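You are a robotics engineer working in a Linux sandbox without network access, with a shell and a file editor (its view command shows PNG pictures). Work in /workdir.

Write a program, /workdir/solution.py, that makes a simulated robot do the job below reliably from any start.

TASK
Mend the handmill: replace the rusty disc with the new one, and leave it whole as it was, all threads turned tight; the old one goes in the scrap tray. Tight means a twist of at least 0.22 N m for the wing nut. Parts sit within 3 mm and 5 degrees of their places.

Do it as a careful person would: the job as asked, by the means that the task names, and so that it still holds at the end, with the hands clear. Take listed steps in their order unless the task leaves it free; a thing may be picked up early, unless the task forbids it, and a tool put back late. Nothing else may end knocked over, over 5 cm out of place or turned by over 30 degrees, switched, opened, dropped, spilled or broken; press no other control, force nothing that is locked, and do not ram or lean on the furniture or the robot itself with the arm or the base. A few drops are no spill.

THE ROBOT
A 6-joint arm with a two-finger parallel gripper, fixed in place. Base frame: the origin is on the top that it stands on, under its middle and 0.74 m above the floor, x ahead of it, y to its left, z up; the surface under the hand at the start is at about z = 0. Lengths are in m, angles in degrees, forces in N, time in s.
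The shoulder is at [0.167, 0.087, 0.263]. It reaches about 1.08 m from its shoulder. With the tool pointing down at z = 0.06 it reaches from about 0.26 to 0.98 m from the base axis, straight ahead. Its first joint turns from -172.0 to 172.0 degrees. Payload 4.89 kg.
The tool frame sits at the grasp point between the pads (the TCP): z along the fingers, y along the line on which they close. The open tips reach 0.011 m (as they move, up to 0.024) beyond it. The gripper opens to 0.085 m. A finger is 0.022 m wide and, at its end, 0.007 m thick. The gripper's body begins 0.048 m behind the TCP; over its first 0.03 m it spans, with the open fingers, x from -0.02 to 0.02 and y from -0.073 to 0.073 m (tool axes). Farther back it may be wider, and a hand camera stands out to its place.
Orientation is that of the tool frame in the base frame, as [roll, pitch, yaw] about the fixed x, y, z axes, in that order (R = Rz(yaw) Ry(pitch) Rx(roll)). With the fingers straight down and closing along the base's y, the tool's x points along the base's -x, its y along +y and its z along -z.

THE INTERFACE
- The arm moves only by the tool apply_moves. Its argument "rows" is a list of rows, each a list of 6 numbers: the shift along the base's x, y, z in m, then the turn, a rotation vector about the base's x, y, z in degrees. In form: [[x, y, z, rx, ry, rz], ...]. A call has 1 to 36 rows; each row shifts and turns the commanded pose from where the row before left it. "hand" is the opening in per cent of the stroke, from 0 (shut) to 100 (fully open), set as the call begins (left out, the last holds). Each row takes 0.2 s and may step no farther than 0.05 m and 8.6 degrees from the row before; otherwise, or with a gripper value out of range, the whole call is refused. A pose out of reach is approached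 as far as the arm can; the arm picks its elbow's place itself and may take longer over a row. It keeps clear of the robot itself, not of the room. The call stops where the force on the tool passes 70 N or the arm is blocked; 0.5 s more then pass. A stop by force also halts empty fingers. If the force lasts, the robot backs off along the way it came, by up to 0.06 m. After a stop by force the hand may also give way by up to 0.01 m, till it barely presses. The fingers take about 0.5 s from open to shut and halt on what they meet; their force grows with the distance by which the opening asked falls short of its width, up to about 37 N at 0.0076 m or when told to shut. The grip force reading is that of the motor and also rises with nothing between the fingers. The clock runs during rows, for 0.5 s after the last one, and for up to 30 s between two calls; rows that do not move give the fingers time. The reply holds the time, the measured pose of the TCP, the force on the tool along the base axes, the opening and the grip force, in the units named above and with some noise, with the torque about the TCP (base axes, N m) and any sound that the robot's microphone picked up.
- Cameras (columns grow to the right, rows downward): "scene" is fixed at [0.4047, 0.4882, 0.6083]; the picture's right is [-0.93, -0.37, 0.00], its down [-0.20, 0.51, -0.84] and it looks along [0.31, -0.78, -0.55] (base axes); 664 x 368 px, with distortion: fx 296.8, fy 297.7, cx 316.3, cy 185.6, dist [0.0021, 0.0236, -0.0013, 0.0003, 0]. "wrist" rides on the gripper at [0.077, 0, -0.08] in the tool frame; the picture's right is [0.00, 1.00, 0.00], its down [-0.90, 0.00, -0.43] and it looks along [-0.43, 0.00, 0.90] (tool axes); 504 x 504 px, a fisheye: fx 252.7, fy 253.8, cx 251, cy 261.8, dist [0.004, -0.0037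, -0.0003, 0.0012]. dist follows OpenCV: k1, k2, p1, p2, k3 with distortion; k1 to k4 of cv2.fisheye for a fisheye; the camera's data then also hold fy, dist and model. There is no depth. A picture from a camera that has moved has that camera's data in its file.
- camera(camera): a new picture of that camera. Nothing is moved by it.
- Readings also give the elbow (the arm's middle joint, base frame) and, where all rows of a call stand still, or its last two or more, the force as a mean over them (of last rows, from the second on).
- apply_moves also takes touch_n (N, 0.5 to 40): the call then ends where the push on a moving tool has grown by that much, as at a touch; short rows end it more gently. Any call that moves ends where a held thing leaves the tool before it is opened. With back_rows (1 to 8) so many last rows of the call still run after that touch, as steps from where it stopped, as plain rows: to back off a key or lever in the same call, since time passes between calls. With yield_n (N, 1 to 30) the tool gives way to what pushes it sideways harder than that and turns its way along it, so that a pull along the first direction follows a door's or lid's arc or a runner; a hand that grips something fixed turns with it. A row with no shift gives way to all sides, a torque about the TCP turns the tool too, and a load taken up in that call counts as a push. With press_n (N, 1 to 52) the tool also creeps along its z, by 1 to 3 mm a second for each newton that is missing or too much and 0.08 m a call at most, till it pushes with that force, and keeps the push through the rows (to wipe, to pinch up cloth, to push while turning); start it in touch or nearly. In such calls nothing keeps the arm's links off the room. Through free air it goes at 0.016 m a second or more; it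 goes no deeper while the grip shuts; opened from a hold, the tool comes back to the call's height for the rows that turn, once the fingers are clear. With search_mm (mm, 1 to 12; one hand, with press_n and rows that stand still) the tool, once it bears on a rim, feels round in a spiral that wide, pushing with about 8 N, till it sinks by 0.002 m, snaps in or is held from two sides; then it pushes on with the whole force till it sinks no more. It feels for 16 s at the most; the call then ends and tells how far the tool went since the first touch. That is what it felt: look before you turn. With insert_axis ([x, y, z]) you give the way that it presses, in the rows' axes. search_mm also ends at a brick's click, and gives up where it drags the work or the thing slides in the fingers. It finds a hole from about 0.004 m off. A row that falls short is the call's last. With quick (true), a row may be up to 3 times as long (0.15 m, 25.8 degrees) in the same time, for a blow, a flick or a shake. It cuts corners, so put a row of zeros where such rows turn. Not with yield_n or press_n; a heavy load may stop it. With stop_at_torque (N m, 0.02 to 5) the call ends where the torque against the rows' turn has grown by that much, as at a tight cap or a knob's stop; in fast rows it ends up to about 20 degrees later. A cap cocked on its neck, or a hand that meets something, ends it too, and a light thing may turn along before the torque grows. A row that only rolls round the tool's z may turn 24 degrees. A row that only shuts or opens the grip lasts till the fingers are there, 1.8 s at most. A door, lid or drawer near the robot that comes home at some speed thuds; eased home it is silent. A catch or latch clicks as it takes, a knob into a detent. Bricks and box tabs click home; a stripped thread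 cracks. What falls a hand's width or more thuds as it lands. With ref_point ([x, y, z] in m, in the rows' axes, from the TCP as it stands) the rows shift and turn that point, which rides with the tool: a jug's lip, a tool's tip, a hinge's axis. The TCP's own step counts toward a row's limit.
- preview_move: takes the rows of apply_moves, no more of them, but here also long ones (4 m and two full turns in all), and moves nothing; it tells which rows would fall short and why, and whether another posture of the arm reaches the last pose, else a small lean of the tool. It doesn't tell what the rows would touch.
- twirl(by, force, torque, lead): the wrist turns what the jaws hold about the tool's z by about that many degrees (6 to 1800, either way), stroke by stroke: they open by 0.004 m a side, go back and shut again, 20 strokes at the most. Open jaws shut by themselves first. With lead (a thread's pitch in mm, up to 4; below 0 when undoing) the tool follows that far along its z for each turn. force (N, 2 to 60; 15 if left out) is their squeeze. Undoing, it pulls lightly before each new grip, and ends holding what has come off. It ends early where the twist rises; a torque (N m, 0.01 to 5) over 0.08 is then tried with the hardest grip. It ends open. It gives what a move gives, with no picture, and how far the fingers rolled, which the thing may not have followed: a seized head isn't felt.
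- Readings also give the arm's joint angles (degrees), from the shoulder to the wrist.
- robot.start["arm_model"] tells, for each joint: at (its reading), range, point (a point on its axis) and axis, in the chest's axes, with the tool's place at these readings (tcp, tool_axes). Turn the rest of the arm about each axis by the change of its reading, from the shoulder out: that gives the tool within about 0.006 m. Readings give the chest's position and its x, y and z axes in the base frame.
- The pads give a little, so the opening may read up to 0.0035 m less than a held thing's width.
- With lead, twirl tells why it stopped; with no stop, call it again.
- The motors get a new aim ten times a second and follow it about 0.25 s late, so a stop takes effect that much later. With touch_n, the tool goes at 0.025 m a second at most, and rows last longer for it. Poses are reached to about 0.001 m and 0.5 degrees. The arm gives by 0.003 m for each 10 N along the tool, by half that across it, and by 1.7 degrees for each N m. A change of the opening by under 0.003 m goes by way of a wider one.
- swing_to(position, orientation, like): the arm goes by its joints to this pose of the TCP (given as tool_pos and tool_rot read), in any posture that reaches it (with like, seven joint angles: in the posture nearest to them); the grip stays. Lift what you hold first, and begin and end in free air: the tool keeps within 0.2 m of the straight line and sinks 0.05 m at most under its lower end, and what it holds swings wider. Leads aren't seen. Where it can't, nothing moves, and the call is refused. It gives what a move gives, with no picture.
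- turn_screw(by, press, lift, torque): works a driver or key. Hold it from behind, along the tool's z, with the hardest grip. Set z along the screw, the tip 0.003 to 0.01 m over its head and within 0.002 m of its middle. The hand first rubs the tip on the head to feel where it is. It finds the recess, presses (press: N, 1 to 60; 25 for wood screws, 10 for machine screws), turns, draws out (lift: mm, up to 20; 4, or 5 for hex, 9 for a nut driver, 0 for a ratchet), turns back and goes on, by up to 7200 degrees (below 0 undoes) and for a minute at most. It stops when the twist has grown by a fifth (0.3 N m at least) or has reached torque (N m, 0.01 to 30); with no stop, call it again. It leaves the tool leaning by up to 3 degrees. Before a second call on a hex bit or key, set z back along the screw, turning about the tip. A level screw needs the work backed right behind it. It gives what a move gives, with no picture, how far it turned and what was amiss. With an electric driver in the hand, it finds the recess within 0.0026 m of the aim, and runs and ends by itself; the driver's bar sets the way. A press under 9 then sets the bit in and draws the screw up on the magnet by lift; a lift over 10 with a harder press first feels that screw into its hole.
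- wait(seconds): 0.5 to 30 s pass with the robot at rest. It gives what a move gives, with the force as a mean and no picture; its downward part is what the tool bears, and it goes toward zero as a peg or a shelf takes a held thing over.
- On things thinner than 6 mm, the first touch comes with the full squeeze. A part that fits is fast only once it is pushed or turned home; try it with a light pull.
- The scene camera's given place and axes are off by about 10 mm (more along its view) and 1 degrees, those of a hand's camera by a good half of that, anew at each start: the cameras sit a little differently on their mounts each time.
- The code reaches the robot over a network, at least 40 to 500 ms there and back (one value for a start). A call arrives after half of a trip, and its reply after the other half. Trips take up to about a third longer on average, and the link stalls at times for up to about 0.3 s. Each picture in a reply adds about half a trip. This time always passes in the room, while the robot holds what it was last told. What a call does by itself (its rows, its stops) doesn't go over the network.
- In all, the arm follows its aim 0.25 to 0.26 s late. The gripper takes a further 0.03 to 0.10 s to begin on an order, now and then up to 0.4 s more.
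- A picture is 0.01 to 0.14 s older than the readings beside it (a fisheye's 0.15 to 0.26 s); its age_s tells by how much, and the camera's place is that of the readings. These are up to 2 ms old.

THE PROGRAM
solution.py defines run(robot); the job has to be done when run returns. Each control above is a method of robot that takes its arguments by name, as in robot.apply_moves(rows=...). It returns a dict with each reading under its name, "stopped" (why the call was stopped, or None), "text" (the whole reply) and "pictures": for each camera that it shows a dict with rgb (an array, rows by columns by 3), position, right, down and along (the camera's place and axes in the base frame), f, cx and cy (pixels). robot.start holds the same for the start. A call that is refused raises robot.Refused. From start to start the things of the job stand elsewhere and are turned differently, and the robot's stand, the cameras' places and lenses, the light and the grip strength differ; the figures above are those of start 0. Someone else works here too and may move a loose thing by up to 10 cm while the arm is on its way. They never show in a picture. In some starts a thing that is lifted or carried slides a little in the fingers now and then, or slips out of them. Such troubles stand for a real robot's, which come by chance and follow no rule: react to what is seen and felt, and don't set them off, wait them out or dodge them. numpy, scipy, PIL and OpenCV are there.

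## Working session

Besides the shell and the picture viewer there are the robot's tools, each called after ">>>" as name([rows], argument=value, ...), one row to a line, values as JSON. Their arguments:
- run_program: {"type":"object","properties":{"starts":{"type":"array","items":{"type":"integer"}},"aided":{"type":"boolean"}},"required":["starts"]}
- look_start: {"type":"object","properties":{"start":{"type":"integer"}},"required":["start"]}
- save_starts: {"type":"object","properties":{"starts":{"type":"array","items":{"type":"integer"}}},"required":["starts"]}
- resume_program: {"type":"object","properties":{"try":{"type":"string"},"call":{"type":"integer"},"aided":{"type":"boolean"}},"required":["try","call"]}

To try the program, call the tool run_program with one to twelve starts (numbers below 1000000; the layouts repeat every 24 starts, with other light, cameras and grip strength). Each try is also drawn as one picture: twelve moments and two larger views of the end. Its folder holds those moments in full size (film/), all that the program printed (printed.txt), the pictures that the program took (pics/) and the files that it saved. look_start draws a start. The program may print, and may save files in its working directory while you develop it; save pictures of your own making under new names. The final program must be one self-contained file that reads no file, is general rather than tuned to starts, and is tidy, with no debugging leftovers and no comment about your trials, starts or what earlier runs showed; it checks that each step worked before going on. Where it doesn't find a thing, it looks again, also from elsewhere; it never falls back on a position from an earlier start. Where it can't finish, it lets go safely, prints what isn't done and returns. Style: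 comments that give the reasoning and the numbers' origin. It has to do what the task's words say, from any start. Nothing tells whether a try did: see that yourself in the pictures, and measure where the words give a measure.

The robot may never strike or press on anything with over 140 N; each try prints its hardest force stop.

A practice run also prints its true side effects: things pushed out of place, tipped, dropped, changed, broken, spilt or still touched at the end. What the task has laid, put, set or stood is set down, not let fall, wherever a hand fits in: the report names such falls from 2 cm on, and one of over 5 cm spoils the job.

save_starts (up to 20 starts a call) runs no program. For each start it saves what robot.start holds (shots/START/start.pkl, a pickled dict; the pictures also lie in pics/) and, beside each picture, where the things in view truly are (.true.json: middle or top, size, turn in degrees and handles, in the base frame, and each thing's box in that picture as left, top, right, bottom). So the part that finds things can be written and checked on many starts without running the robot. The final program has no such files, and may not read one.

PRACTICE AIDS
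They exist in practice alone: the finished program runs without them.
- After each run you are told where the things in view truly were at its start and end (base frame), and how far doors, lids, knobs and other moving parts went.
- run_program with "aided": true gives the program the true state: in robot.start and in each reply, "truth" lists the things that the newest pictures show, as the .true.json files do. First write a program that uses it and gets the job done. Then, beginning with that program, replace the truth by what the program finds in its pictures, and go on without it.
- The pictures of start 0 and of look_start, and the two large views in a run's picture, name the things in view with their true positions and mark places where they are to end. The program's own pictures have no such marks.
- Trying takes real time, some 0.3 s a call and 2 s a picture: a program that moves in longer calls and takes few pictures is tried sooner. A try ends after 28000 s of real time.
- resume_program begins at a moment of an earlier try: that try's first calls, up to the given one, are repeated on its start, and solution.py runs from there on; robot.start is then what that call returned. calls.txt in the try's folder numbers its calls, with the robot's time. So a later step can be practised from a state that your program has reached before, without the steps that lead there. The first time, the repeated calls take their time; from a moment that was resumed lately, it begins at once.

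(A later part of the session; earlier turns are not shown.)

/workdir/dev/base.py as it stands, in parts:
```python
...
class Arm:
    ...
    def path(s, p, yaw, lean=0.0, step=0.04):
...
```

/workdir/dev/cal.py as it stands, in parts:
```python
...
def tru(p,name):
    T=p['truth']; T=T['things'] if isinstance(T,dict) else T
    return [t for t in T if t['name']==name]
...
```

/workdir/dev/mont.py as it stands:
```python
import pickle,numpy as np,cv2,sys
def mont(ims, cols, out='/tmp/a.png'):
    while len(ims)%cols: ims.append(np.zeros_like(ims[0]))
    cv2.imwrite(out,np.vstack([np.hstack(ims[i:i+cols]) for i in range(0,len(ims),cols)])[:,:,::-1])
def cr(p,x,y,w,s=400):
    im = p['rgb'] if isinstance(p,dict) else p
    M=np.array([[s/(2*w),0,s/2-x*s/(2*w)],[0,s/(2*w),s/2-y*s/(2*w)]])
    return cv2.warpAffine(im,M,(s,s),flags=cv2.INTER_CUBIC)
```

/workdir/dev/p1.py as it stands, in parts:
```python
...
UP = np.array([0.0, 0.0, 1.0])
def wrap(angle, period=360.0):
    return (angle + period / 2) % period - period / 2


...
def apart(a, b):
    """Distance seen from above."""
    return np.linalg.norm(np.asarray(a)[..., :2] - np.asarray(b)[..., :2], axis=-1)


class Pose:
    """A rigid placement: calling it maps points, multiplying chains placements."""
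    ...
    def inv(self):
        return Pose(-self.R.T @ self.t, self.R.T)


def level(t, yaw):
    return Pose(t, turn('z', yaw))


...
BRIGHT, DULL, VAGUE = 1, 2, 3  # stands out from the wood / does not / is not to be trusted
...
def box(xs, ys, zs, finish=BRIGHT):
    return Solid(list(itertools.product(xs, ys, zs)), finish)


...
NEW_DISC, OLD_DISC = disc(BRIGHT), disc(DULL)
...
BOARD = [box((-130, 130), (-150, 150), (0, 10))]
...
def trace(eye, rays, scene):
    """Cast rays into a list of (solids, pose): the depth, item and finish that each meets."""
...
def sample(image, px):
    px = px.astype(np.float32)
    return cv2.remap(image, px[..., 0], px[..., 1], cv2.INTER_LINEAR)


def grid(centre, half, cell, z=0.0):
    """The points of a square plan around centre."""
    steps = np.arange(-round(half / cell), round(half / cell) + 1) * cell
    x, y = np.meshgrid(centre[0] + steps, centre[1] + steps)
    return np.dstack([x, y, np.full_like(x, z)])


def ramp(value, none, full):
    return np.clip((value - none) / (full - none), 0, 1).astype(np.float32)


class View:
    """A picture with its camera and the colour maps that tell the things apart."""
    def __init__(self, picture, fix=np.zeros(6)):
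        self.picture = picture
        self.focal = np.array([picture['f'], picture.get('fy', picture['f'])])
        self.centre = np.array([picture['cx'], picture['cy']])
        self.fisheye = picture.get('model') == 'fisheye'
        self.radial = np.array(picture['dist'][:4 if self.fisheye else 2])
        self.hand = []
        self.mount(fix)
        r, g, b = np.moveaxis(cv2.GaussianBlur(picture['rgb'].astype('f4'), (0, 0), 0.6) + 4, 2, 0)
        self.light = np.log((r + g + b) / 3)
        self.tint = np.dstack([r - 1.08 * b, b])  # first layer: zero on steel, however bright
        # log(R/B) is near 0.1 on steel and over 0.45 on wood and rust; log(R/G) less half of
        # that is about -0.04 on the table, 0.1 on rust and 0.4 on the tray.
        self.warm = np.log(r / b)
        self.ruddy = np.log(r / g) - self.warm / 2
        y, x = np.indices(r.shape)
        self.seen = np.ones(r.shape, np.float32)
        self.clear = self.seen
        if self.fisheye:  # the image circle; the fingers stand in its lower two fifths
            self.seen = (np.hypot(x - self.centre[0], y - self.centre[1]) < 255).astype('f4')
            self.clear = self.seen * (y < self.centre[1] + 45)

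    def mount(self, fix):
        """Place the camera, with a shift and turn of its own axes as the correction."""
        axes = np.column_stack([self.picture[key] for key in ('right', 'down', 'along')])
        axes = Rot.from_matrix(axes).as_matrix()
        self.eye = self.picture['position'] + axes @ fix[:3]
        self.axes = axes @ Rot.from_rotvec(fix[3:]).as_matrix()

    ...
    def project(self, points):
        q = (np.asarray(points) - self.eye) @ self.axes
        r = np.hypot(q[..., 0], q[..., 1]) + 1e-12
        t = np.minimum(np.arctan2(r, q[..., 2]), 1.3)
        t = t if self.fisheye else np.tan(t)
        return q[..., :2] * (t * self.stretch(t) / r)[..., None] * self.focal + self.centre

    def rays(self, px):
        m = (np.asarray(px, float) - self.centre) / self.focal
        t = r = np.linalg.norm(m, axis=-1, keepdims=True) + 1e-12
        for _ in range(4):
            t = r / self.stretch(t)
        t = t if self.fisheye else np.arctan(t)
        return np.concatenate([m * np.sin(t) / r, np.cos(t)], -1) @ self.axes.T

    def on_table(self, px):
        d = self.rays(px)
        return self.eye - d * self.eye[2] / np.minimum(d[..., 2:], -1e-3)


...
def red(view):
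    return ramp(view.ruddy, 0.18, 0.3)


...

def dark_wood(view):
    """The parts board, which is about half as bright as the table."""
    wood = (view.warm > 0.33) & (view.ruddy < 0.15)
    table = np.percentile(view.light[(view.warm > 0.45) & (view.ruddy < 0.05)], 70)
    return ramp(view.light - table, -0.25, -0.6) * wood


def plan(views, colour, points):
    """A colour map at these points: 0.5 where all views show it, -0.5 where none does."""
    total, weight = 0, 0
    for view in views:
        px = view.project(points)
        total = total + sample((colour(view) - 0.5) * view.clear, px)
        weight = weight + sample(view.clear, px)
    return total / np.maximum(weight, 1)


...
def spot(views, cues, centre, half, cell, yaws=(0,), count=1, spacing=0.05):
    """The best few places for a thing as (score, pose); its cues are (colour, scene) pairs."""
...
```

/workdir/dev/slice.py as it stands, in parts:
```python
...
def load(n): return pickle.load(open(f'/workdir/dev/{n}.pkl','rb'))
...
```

View /tmp/a.png

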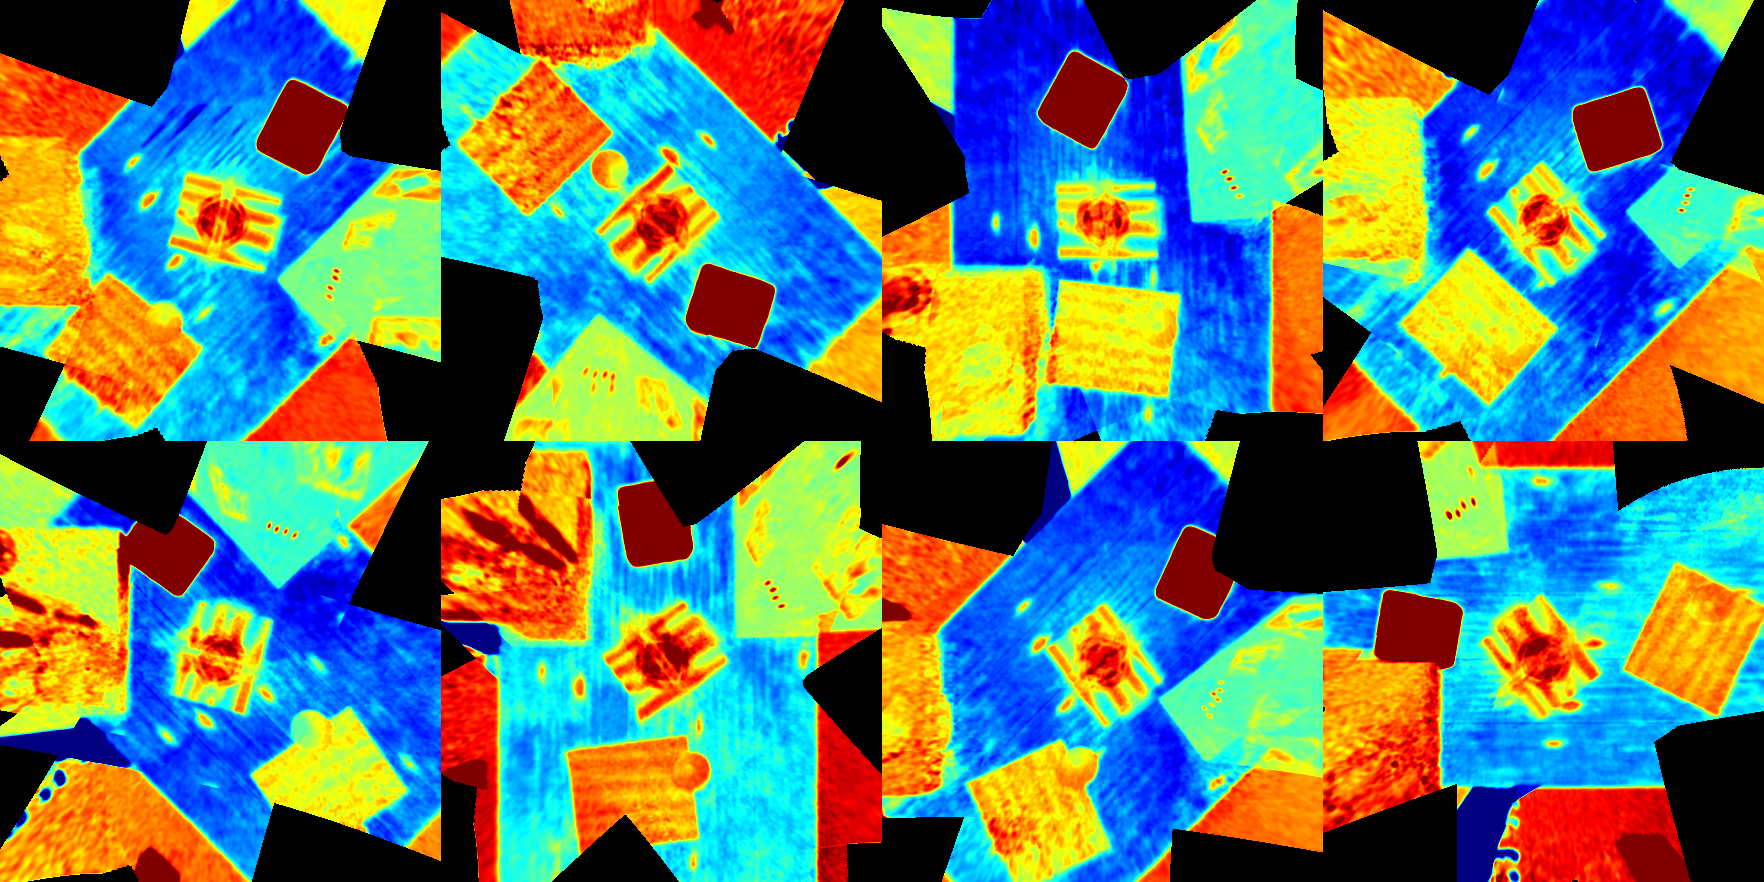

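```bash
cd /workdir/dev; grep -h -i -m3 "fall short" ../runs/*/printed.txt | cut -c1-400 | head -5; cat > /tmp/m.py <<'E'
import sys,pickle,json,time,os; sys.path.insert(0,'/workdir/dev')
from p1 import *
from mont import *
from cal import tru
FIX=pickle.load(open('fixes.pkl','rb'))
ims=[]
for n,tag in ((1,'disc'),(2,'disc'),(5,'disc'),(8,'disc'),(1,'held'),(5,'held')):
    P=pickle.load(open(f's{n}.pkl','rb')); p=[p for p in P if p['tag']==tag][0]; v=View(p,FIX[f's{n}'])
    c=v.project(np.array(tru(p,'new disc')[0]['centre'])); ims.append(cr(p,*c,85 if tag=='disc' else 125,380))
for n,tag in (('p009','yokeheld'),('p005','held')):
    P=pickle.load(open(f'{n}.pkl','rb')); p=[p for p in P if p['tag']==tag][0]; ims.append(cr(p,251,320,150,380))
mont(ims,4)
E
python3 /tmp/m.py
```

```text
{'stopped': None, 'text': "would fall short: row 2 (row 2: the arm would meet the robot's body; short by 0.004 m and 0.0 degrees; no clear posture reaches the last pose from here; it does with the tool turned by [-14.0, -5.0, 0.0] degrees about the base axes)", 'would fall short': "row 2 (row 2: the arm would meet the robot's body; short by 0.004 m and 0.0 degrees; no clear posture reaches the las
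0.156 -170 would fall short: row 2 (row 2: the arm would meet the robot's body; short by 0.004 m and 0.0 degrees; no clear posture reaches the last pose from her
0.156 -150 would fall short: row 2 (row 2: the arm would meet the robot's body; short by 0.005 m and 0.0 degrees; no clear posture reaches the last pose from her
would fall short: row 27, 28, 29, 30, 31, 32, 33, 34, 35, 36 (row 27: the arm would meet the robot's body; short by 0.0 m and 4.0 degrees; no clear posture reaches the last pose from here; it does with the tool turned by [-5.0, 14.0, 0.0] degrees about the base axes)
would fall short: row 33, 34, 35, 36 (row 33: joint 6 at its end (1 is at the shoulder); short by 0.001 m and 4.0 degrees; another posture of the arm reaches the last pose)Traceback (most recent call last):
  File "/tmp/m.py", line 11, in <module>
    P=pickle.load(open(f'{n}.pkl','rb')); p=[p for p in P if p['tag']==tag][0]; ims.append(cr(p,251,320,150,380))
                                            ~~~~~~~~~~~~~~~~~~~~~~~~~~~~~~~^^^
IndexError: list index out of range
```

View /tmp/a.png

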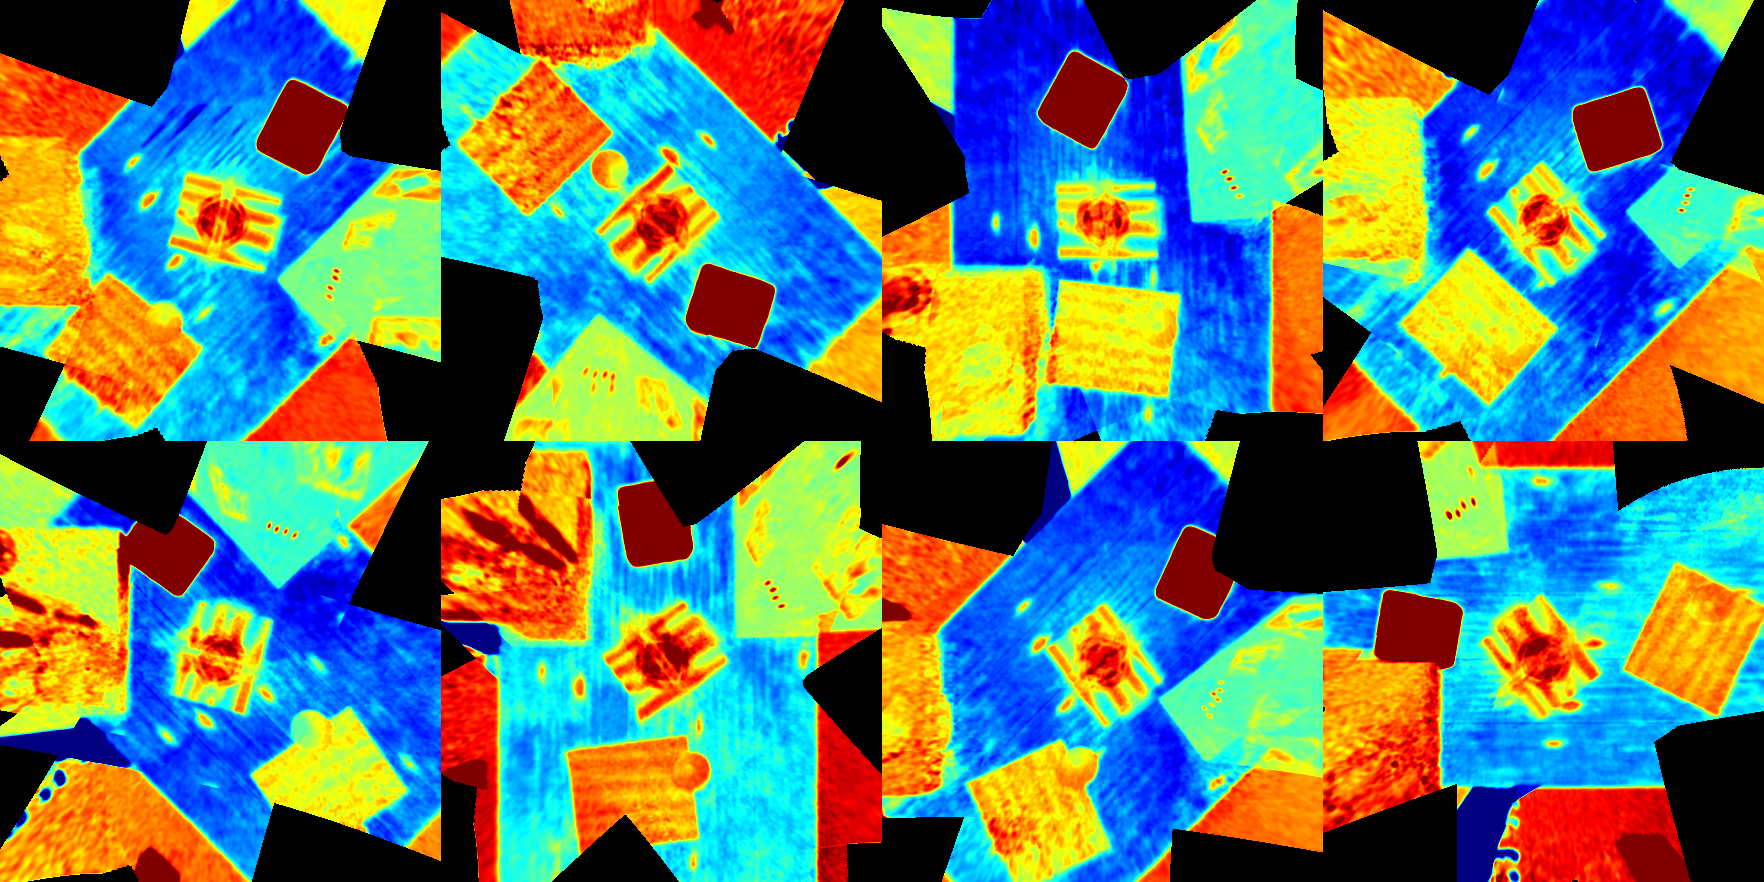

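```bash
cd /workdir/dev; python3 - <<'E'
import pickle
for n in ('p003','p005','p008','p009','p010'):
    print(n,[(i,p['tag']) for i,p in enumerate(pickle.load(open(n+'.pkl','rb'))) if p['tag']])
E
sed -i "s/('p005','held')/('p009','held')/" /tmp/m.py; python3 /tmp/m.py && echo ok
```

```text
p003 []
p005 []
p008 [(0, 'cal'), (1, 'cal'), (2, 'cal'), (3, 'cal'), (4, 'cal'), (5, 'cal'), (9, 'held'), (10, 'nutdown'), (11, 'held'), (12, 'nutdown')]
p009 [(4, 'held'), (5, 'nutdown'), (6, 'held'), (7, 'nutdown'), (8, 'nonuts'), (9, 'nonuts'), (10, 'yokeheld'), (11, 'yokedown'), (12, 'yoke'), (13, 'yoke'), (14, 'yoke'), (15, 'noyoke'), (16, 'noyoke')]
p010 [(0, 'discheld'), (1, 'discdown'), (2, 'bare'), (3, 'bare'), (4, 'bare'), (5, 'bare'), (6, 'newheld'), (8, 'onshaft'), (16, 'newin')]
ok
```

View /tmp/a.png

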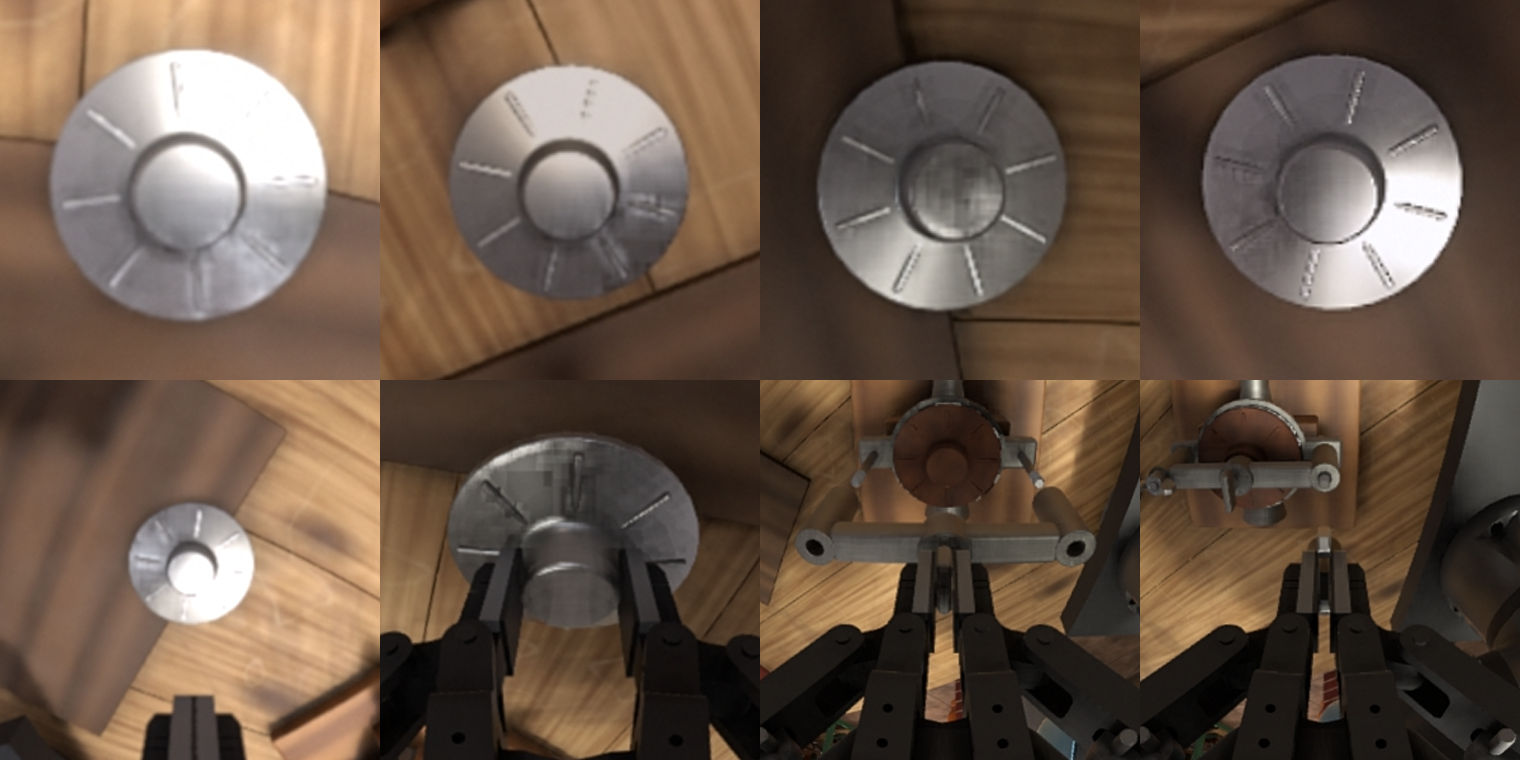

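```bash
cd /workdir/dev; python3 - <<'E'
s=open('p1.py').read()
i=s.index('def dark_wood'); j=s.index('def plan(')
s=s[:i]+'''def table_wood(view):
    return ramp(view.ruddy, 0.012, -0.012) * ramp(view.warm, 0.3, 0.4)


def board_wood(view):
    return ramp(view.ruddy, -0.012, 0.012) * ramp(view.warm, 0.25, 0.35) * (1 - red(view))


'''+s[j:]
s=s.replace('''        self.ruddy = np.log(r / g) - self.warm / 2
''','''        self.ruddy = np.log(r / g) - self.warm / 2
        wood = self.ruddy[(self.warm > 0.45) & (self.ruddy < 0.02)]
        if wood.size > 5000:  # the table gives away the camera's colour cast
            self.ruddy -= np.percentile(wood, 30) + 0.045
''').replace("is about -0.04 on the table, 0.1 on rust and 0.4 on the tray.","is about -0.04 on the table, 0.03 on the board, 0.1 on rust and 0.4 on the tray.")
open('p1.py','w').write(s)
E
cat > p2.py <<'E'


def outline(view, scene, own):
    """Points on the borders where the first items of a scene show steel, and the way out of it."""
    corners = view.project(np.vstack([pose(s.corners) for solids, pose in scene[:own] for s in solids]))
    low, high = np.maximum(corners.min(0) - 8, 0), np.minimum(corners.max(0) + 8, view.seen.shape[::-1])
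    if (high - low).min() < 8:
        return np.zeros((0, 3)), np.zeros((0, 2))
    step = max(0.5, np.sqrt(np.prod(high - low)) / 220)
    px = np.dstack(np.meshgrid(np.arange(low[0], high[0], step), np.arange(low[1], high[1], step)))
    depth, owner, look = trace(view.eye, view.rays(px), scene)
    mine = ((look == BRIGHT) & (owner < own)).astype(np.float32)
    vague = (look == VAGUE) | ((look == BRIGHT) & (owner >= own)) | (sample(view.seen, px) < 1)
    vague = ndimage.maximum_filter(vague, 2 * int(2.5 / step) + 1)
    gy, gx = np.gradient(cv2.GaussianBlur(mine, (0, 0), 1.5))
    edge = (mine > ndimage.binary_erosion(mine, border_value=1)) & ~vague & (np.hypot(gx, gy) > 0.15)
    out = -np.c_[gx[edge], gy[edge]]
    out /= np.linalg.norm(out, axis=1, keepdims=True)
    border = px[edge] + out * step / 2 * np.abs(out).max(1, keepdims=True)
    return view.eye + view.rays(border) * depth[edge][:, None], out


def edges(view, px, out, reach):
    """How many pixels along out the picture turns from steel to wood, and whether it does."""
    s = np.arange(-reach - 2, reach + 2.01, 0.5)
    tint, blue = np.moveaxis(sample(view.tint, px[:, None] + s[None, :, None] * out[:, None]), 2, 0)
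    rise, s = tint[:, 4:] - tint[:, :-4], s[3:-3]
    a, b, c = rise[:, :-2], rise[:, 1:-1], rise[:, 2:]
    peaks = (b >= a) & (b > c) & (b > 0.11 * blue[:, 6:])
    best = (peaks * b * np.exp(-0.5 * (s / reach) ** 2)).argmax(1)
    a, b, c, found = (m[np.arange(len(px)), best] for m in (a, b, c, peaks))
    return s[best] + 0.5 * np.clip(0.5 * (a - c) / np.minimum(a - 2 * b + c, -1e-6), -1, 1), found


def fit(views, parts, start, play, others=(), axes=np.eye(3), reaches=(8, 4, 2.5, 2)):
    """Move parts, a list of (solids, pose), as one till their outline meets that in the views.

    play is how far they may be from start: mm along and degrees about the given axes.
    others hide them or stand behind them. Returns the pose and the share of outline that fits.
    """
    play = np.array(play) * np.repeat([0.001, np.pi / 180], 3)

    def moved(x):
        step = x[:6] * play
        return Pose(start.t + axes @ step[:3], Rot.from_rotvec(axes @ step[3:]).as_matrix() @ start.R)

    def across(x):  # the last unknown is the tenths of a pixel by which blur swells the steel
        pose = moved(x)
        return np.concatenate([(v.project(pose(p)) * out).sum(1) for v, p, out in marks]) + 0.1 * x[6]

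    x = np.zeros(7)
    for reach in reaches:
        pose, marks = moved(x), []
        for view in views:
            scene = [(solids, pose * place) for solids, place in parts] + list(others) + view.hand
            points, out = outline(view, scene, len(parts))
            if len(points):
                marks.append((view, pose.inv()(points), out))
        if not marks:
            return pose, 0.0
        for width in (reach, max(2, reach / 2)):
            found = [edges(v, v.project(moved(x)(p)), out, width) for v, p, out in marks]
            offset, ok = map(np.concatenate, zip(*found))
            aim = across(x) - 0.1 * x[6] + offset
            for _ in range(4):  # Gauss-Newton; some ten neighbouring points tell as much as one
                miss = across(x) - aim
                slope = np.column_stack([(across(x + d * 1e-3) - aim - miss) * 1e3 for d in np.eye(7)])
                weighted = slope.T * (0.1 * ok / (1 + (4 * miss / width) ** 2))
                x = x - np.linalg.solve(weighted @ slope + np.eye(7), weighted @ miss + x)
    return moved(x), float(np.mean(ok & (abs(across(x) - aim) < 1.2)))


def along_ribs(views, pose):
    """Turn a disc's pose onto its eight ribs; every other one is square to its hole."""
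    angle, r = np.meshgrid(np.radians(np.arange(0, 360, 0.5)), np.arange(23, 40))
    points = pose(np.dstack([r * np.cos(angle), r * np.sin(angle), 12.5 - 0.155 * r]) / 1000)
    lines = 0
    for view in views:
        light = sample(view.light, view.project(points))
        lines = lines + abs(light - ndimage.median_filter(light, (1, 41), mode='wrap')).mean(0)
    lines = ndimage.gaussian_filter1d(lines.reshape(8, -1).sum(0), 4, mode='wrap')
    return pose * level((0, 0, 0), wrap(lines.argmax() / 2, 45))


def grain_matches(views, centre, reach):
    """Pixels at which two views show the same grain of the table, away from the mill at centre."""
    cell, half = 0.0012, 12
    points, margin = grid(centre, 0.36, cell), half + reach
    usable = np.pad(apart(points, centre)[margin:-margin, margin:-margin] > 0.16, margin)
    maps = []
    for view in views:
        px = view.project(points)
        light = sample(view.light, px)
        grain = cv2.GaussianBlur(light, (0, 0), 0.6) - cv2.GaussianBlur(light, (0, 0), 4)
        shown = ndimage.minimum_filter(sample(view.clear, px), 2 * half + 1) > 0.99
        maps.append((np.clip(grain, -0.06, 0.06), shown & usable))
    matches = []
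    for i, j in itertools.combinations(range(len(views)), 2):
        (first, first_shown), (second, second_shown) = maps[i], maps[j]
        corners = cv2.goodFeaturesToTrack(first, 250, 0.01, 14, blockSize=15,
                                          mask=(first_shown & second_shown).astype(np.uint8))
        pairs = []
        for x, y in () if corners is None else corners[:, 0].astype(int):
            scores = cv2.matchTemplate(second[y - margin:y + margin + 1, x - margin:x + margin + 1],
                                       first[y - half:y + half + 1, x - half:x + half + 1],
                                       cv2.TM_CCOEFF_NORMED)
            _, top, _, (u, v) = cv2.minMaxLoc(scores)
            if top < 0.7 or not (0 < u < 2 * reach and 0 < v < 2 * reach):
                continue
            n = scores[v - 1:v + 2, u - 1:u + 2]
            skew = (n[0, 2] + n[2, 0] - n[2, 2] - n[0, 0]) / 4
            bend = [[2 * top - n[1, 2] - n[1, 0], skew], [skew, 2 * top - n[2, 1] - n[0, 1]]]
            if np.linalg.eigvalsh(bend)[0] > 0.02:  # a peak, not a ridge along the grain
                peak = np.linalg.solve(bend, [n[1, 2] - n[1, 0], n[2, 1] - n[0, 1]]) / 2 + (u, v)
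                pairs.append((points[y, x], points[y, x] + np.r_[(peak - reach) * cell, 0]))
        if pairs:
            here, there = np.swapaxes(pairs, 0, 1)
            matches.append((views[i], views[i].project(here), views[j], views[j].project(there)))
    return matches


def calibrate(views, centre):
    """Find how the wrist camera really sits, by making the table agree between the views.

    Returns the correction for View.mount and the number of matches that bear it out.
    """
    def misses(fix):
        for view in views:
            view.mount(fix)
        return np.concatenate([(b.project(a.on_table(here)) - there).ravel() for a, here, b, there in matches])

    fix = np.zeros(6)
    for reach, scales in ((24, (3, 1, 0.4)), (4, (0.3,))):
        matches = grain_matches(views, centre, reach)
        if not matches:
            return fix, 0
        for scale in scales:
            fix = least_squares(misses, fix, loss='cauchy', f_scale=scale, x_scale=0.01).x
        agree = np.sum(np.linalg.norm(misses(fix).reshape(-1, 2), axis=1) < 0.8)
    return fix, int(agree)


def fingers(gap):
    """The room that the fingers take in the tool's frame, with a little to spare."""
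    inner, tip = gap * 500 - 0.5, fingertips(gap) * 1000 + 1
    pads = [box((-12, 12), (side * inner, side * (inner + 11)), (-25, tip), VAGUE) for side in (-1, 1)]
    links = [box((-16, 16), (side * (inner + 4), side * (inner + 24)), (-50, tip - 24), VAGUE) for side in (-1, 1)]
    return pads + links


def fingertips(gap):
    """How far the fingers reach beyond the tool point: 24 mm shut, 22 half open, 11 open."""
    return 0.024 - 0.013 * (max(gap, 0) / 0.085) ** 2.7
E
cat > t6.py <<'E'
import sys,pickle,json,time,os; sys.path.insert(0,'/workdir/dev')
exec(open('p1.py').read()+open('p2.py').read())
from mont import *
from cal import tru
FIX=pickle.load(open('fixes.pkl','rb'))
np.set_printoptions(suppress=True,precision=1)
R=lambda p:f'<{(p.t*1000)} y{p.yaw:.1f} t{p.tilt:.1f}>'
for n in range(1,9):
    P=pickle.load(open(f's{n}.pkl','rb')); y=tru(P[3],'mill yoke')[0]
    V=[View(p) for p in P if p['tag'] in ('cal','mill')]
    t=time.time(); fix,k=calibrate(V,y['centre']); print(n,k,(fix-FIX[f's{n}'])*1000,'%.1f'%(time.time()-t),end=' ')
    mill=level(np.array(y['centre'])*[1,1,0],y['yaw'])
    V=[View(p,fix) for p in P if p['tag'] in ('cal','disc0')]
    r=spot(V,[(board_wood,[(BOARD,Pose())])],mill((-0.38,0,0)),0.3,0.006,range(0,180,5),2,0.1); b=r[0][1]
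    print('board %.2f/%.2f'%(r[0][0],r[1][0]),R(mill.inv()*b))
    V=[View(p,fix) for p in P if p['tag']=='disc']; d=tru(V[0].picture,'new disc')[0]
    sc,p=spot(V,[(steel,[(NEW_DISC,Pose())])],np.array(d['centre'])*[1,1,0]+0.005*UP,0.12,0.002)[0]
    p,s=fit(V,[(NEW_DISC,Pose())],p,(5,5,8,8,8,0)); p=along_ribs(V,p)
    print('   disc %.2f %.2f'%(sc,s),(p((0,0,0.013))-d['centre'])*1000,'yaw %.1f tilt %.1f/%s'%(wrap(p.yaw-d['yaw'],45),p.tilt,d['tilt']))
    for q in [p for p in P if p['tag']=='held' and p['gap']>0.02][:4:2]:
        v=View(q,fix); tool=Pose(*q['tool']); v.hand=[(fingers(q['gap']),tool)]; d=tru(q,'new disc')[0]
        p0=level(tool.t-0.035*UP,0)
        p,s=fit([v],[(NEW_DISC,Pose())],p0,(3,0.3,6,1,6,0),axes=tool.R,reaches=(16,8,4,2.5,2))
        print('      held %.2f'%s,(p((0,0,0.013))-d['centre'])*1000,'tilt %.1f/%s'%(p.tilt,d['tilt']),(tool.inv()*p).t*1000)
E
python3 t6.py
```

```text
1 558 [ -0.9  -0.7   1.9   0.1   8.  -14.9] 1.3 board 0.79/0.35 <[-371.2 -163.     0. ] y-154.0 t0.0>
   disc 0.87 0.95 [-0.   1.3 -0.6] yaw 0.5 tilt 1.9/0
      held 0.44 [0.2 1.3 1.9] tilt 2.6/0 [ 2.6  0.2 35. ]
      held 0.49 [0.6 0.3 1.2] tilt 2.1/0 [ 0.3  0.1 33.3]
2 722 [-0.2 -0.1  1.   0.5  3.4 -8.3] 1.3 board 0.83/0.41 <[-367.3   72.1    0. ] y-0.0 t0.0>
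   disc 0.91 0.81 [-0.7 -0.  -1.5] yaw -0.0 tilt 2.5/0
      held 0.72 [ 0.5 -0.2 -1.8] tilt 0.4/1 [-0.2  0.6 36.9]
      held 0.73 [ 0.6 -0.3 -1.9] tilt 0.8/0 [-1.9  0.3 36.6]
3 328 [-0.  -0.9  2.  -0.3  0.3 -1.1] 1.5 board 0.76/0.46 <[-296.7   20.9    0. ] y-173.0 t0.0>
   disc 0.85 0.87 [ 0.3  0.1 -2.1] yaw -0.0 tilt 0.5/0
      held 0.71 [ 0.2 -1.  -2.2] tilt 0.1/0 [-1.2  0.2 37.9]
      held 0.72 [-0.4 -0.7 -2.3] tilt 0.3/0 [-0.1  0.4 37.6]
4 1001 [ -0.3   0.3   0.2   0.8   6.8 -16.4] 1.5 board 0.79/0.45 <[-300.7   82.1    0. ] y178.0 t0.0>
   disc 0.62 0.96 [ 0.2 -0.8 -0.9] yaw 1.5 tilt 1.5/0
      held 0.53 [0.5 0.  1.9] tilt 2.7/1 [ 1.3  0.3 32.4]
      held 0.55 [0.5 0.7 2.3] tilt 1.9/0 [-0.1  0.2 32.5]
5 937 [ -1.1   0.2   0.7   1.2  14.6 -32.5] 1.5 board 0.67/0.37 <[-330.  -230.8    0. ] y-135.0 t0.0>
   disc 0.96 0.80 [ 0.1 -0.3  0.4] yaw 1.4 tilt 12.1/11
      held 0.40 [-0.7 -2.1 -5.1] tilt 7.9/11 [-0.3  0.1 40.5]
      held 0.39 [-1.7 -2.5 -5.7] tilt 6.9/11 [-3.7  0.2 40.9]
6 495 [ -0.4  -0.5   0.5  -0.5   5.9 -13.5] 1.3 board 0.75/0.37 <[-218.6 -254.     0. ] y-148.0 t0.0>
   disc 0.94 0.87 [ 1.   0.4 -0. ] yaw 0.0 tilt 0.5/0
      held 0.72 [ 1.4  0.1 -0.5] tilt 0.5/1 [-0.5  0.6 36.1]
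      held 0.51 [ 1.  -0.4 -2.2] tilt 0.7/1 [ 0.4  0.5 36.7]
7 602 [-0.5 -0.2 -0.2 -0.6  3.8 -8.2] 1.2 board 0.89/0.42 <[-363.4  198.8    0. ] y-166.0 t0.0>
   disc 0.94 0.89 [-0.2 -0.1 -0.4] yaw 1.5 tilt 10.6/10
      held 0.58 [-0.  -0.8  0.4] tilt 1.2/4 [-0.7 -0.2 38.5]
      held 0.62 [-0.1 -1.  -0.4] tilt 1.3/3 [-2.1 -0.3 36.5]
8 628 [-0.3 -0.5  2.4  1.3  3.4 -8.6] 1.3 board 0.81/0.43 <[-330.6 -189.9    0. ] y-117.0 t0.0>
   disc 0.83 0.87 [ 0.2 -0.2 -1.4] yaw 0.5 tilt 0.7/0
      held 0.63 [-0.4 -0.9 -1.4] tilt 0.4/0 [-0.9  0.5 37.3]
      held 0.65 [ 0.1 -0.6 -1.1] tilt 0.4/0 [-0.9  0.5 40.5]
```

```bash
cd /workdir/dev; cat > ov.py <<'E'
def overlay(v,parts,pose,others=(),size=500,pad=10):
    scene=[(s,pose*p) for s,p in parts]+list(others)+v.hand
    P,out=outline(v,scene,len(parts)); px=v.project(P); e,ok=edges(v,px,out,3)
    a=v.project(np.vstack([q(s.corners) for ss,q in scene[:len(parts)] for s in ss]))
    c=(a.min(0)+a.max(0))/2; w=(a.max(0)-a.min(0)).max()/2+pad; s=size/(2*w)
    im=cv2.warpAffine(v.picture['rgb'],np.array([[s,0,size/2-c[0]*s],[0,s,size/2-c[1]*s]]),(size,size),flags=cv2.INTER_CUBIC)
    im=np.clip(255*(im/255.)**0.7,0,255).astype(np.uint8)
    for p,ee,o in zip(px,e,ok):
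        q=((p-c)*s+size/2).round().astype(int)
        cv2.circle(im,tuple(map(int,q)),0,(255,0,255) if not o else (0,255,0) if abs(ee)<1 else (255,0,0) if ee<0 else (0,90,255),-1)
    return im
E
cat > t7.py <<'E'
import sys,pickle,json,time,os; sys.path.insert(0,'/workdir/dev')
exec(open('p1.py').read()+open('p2.py').read()+open('ov.py').read())
from mont import *
from cal import tru
FIX=pickle.load(open('fixes.pkl','rb'))
ims=[]
for n in (1,3,4,5,6,8):
    P=pickle.load(open(f's{n}.pkl','rb')); fix=FIX[f's{n}']
    q=[p for p in P if p['tag']=='held' and p['gap']>0.02][0]
    v=View(q,fix); tool=Pose(*q['tool']); v.hand=[(fingers(q['gap']),tool)]; d=tru(q,'new disc')[0]
    ims.append(overlay(v,[(NEW_DISC,Pose())],level(np.array(d['centre'])-0.013*UP,0)))
mont(ims,3)
E
python3 t7.py
```

```text
(no output)
```

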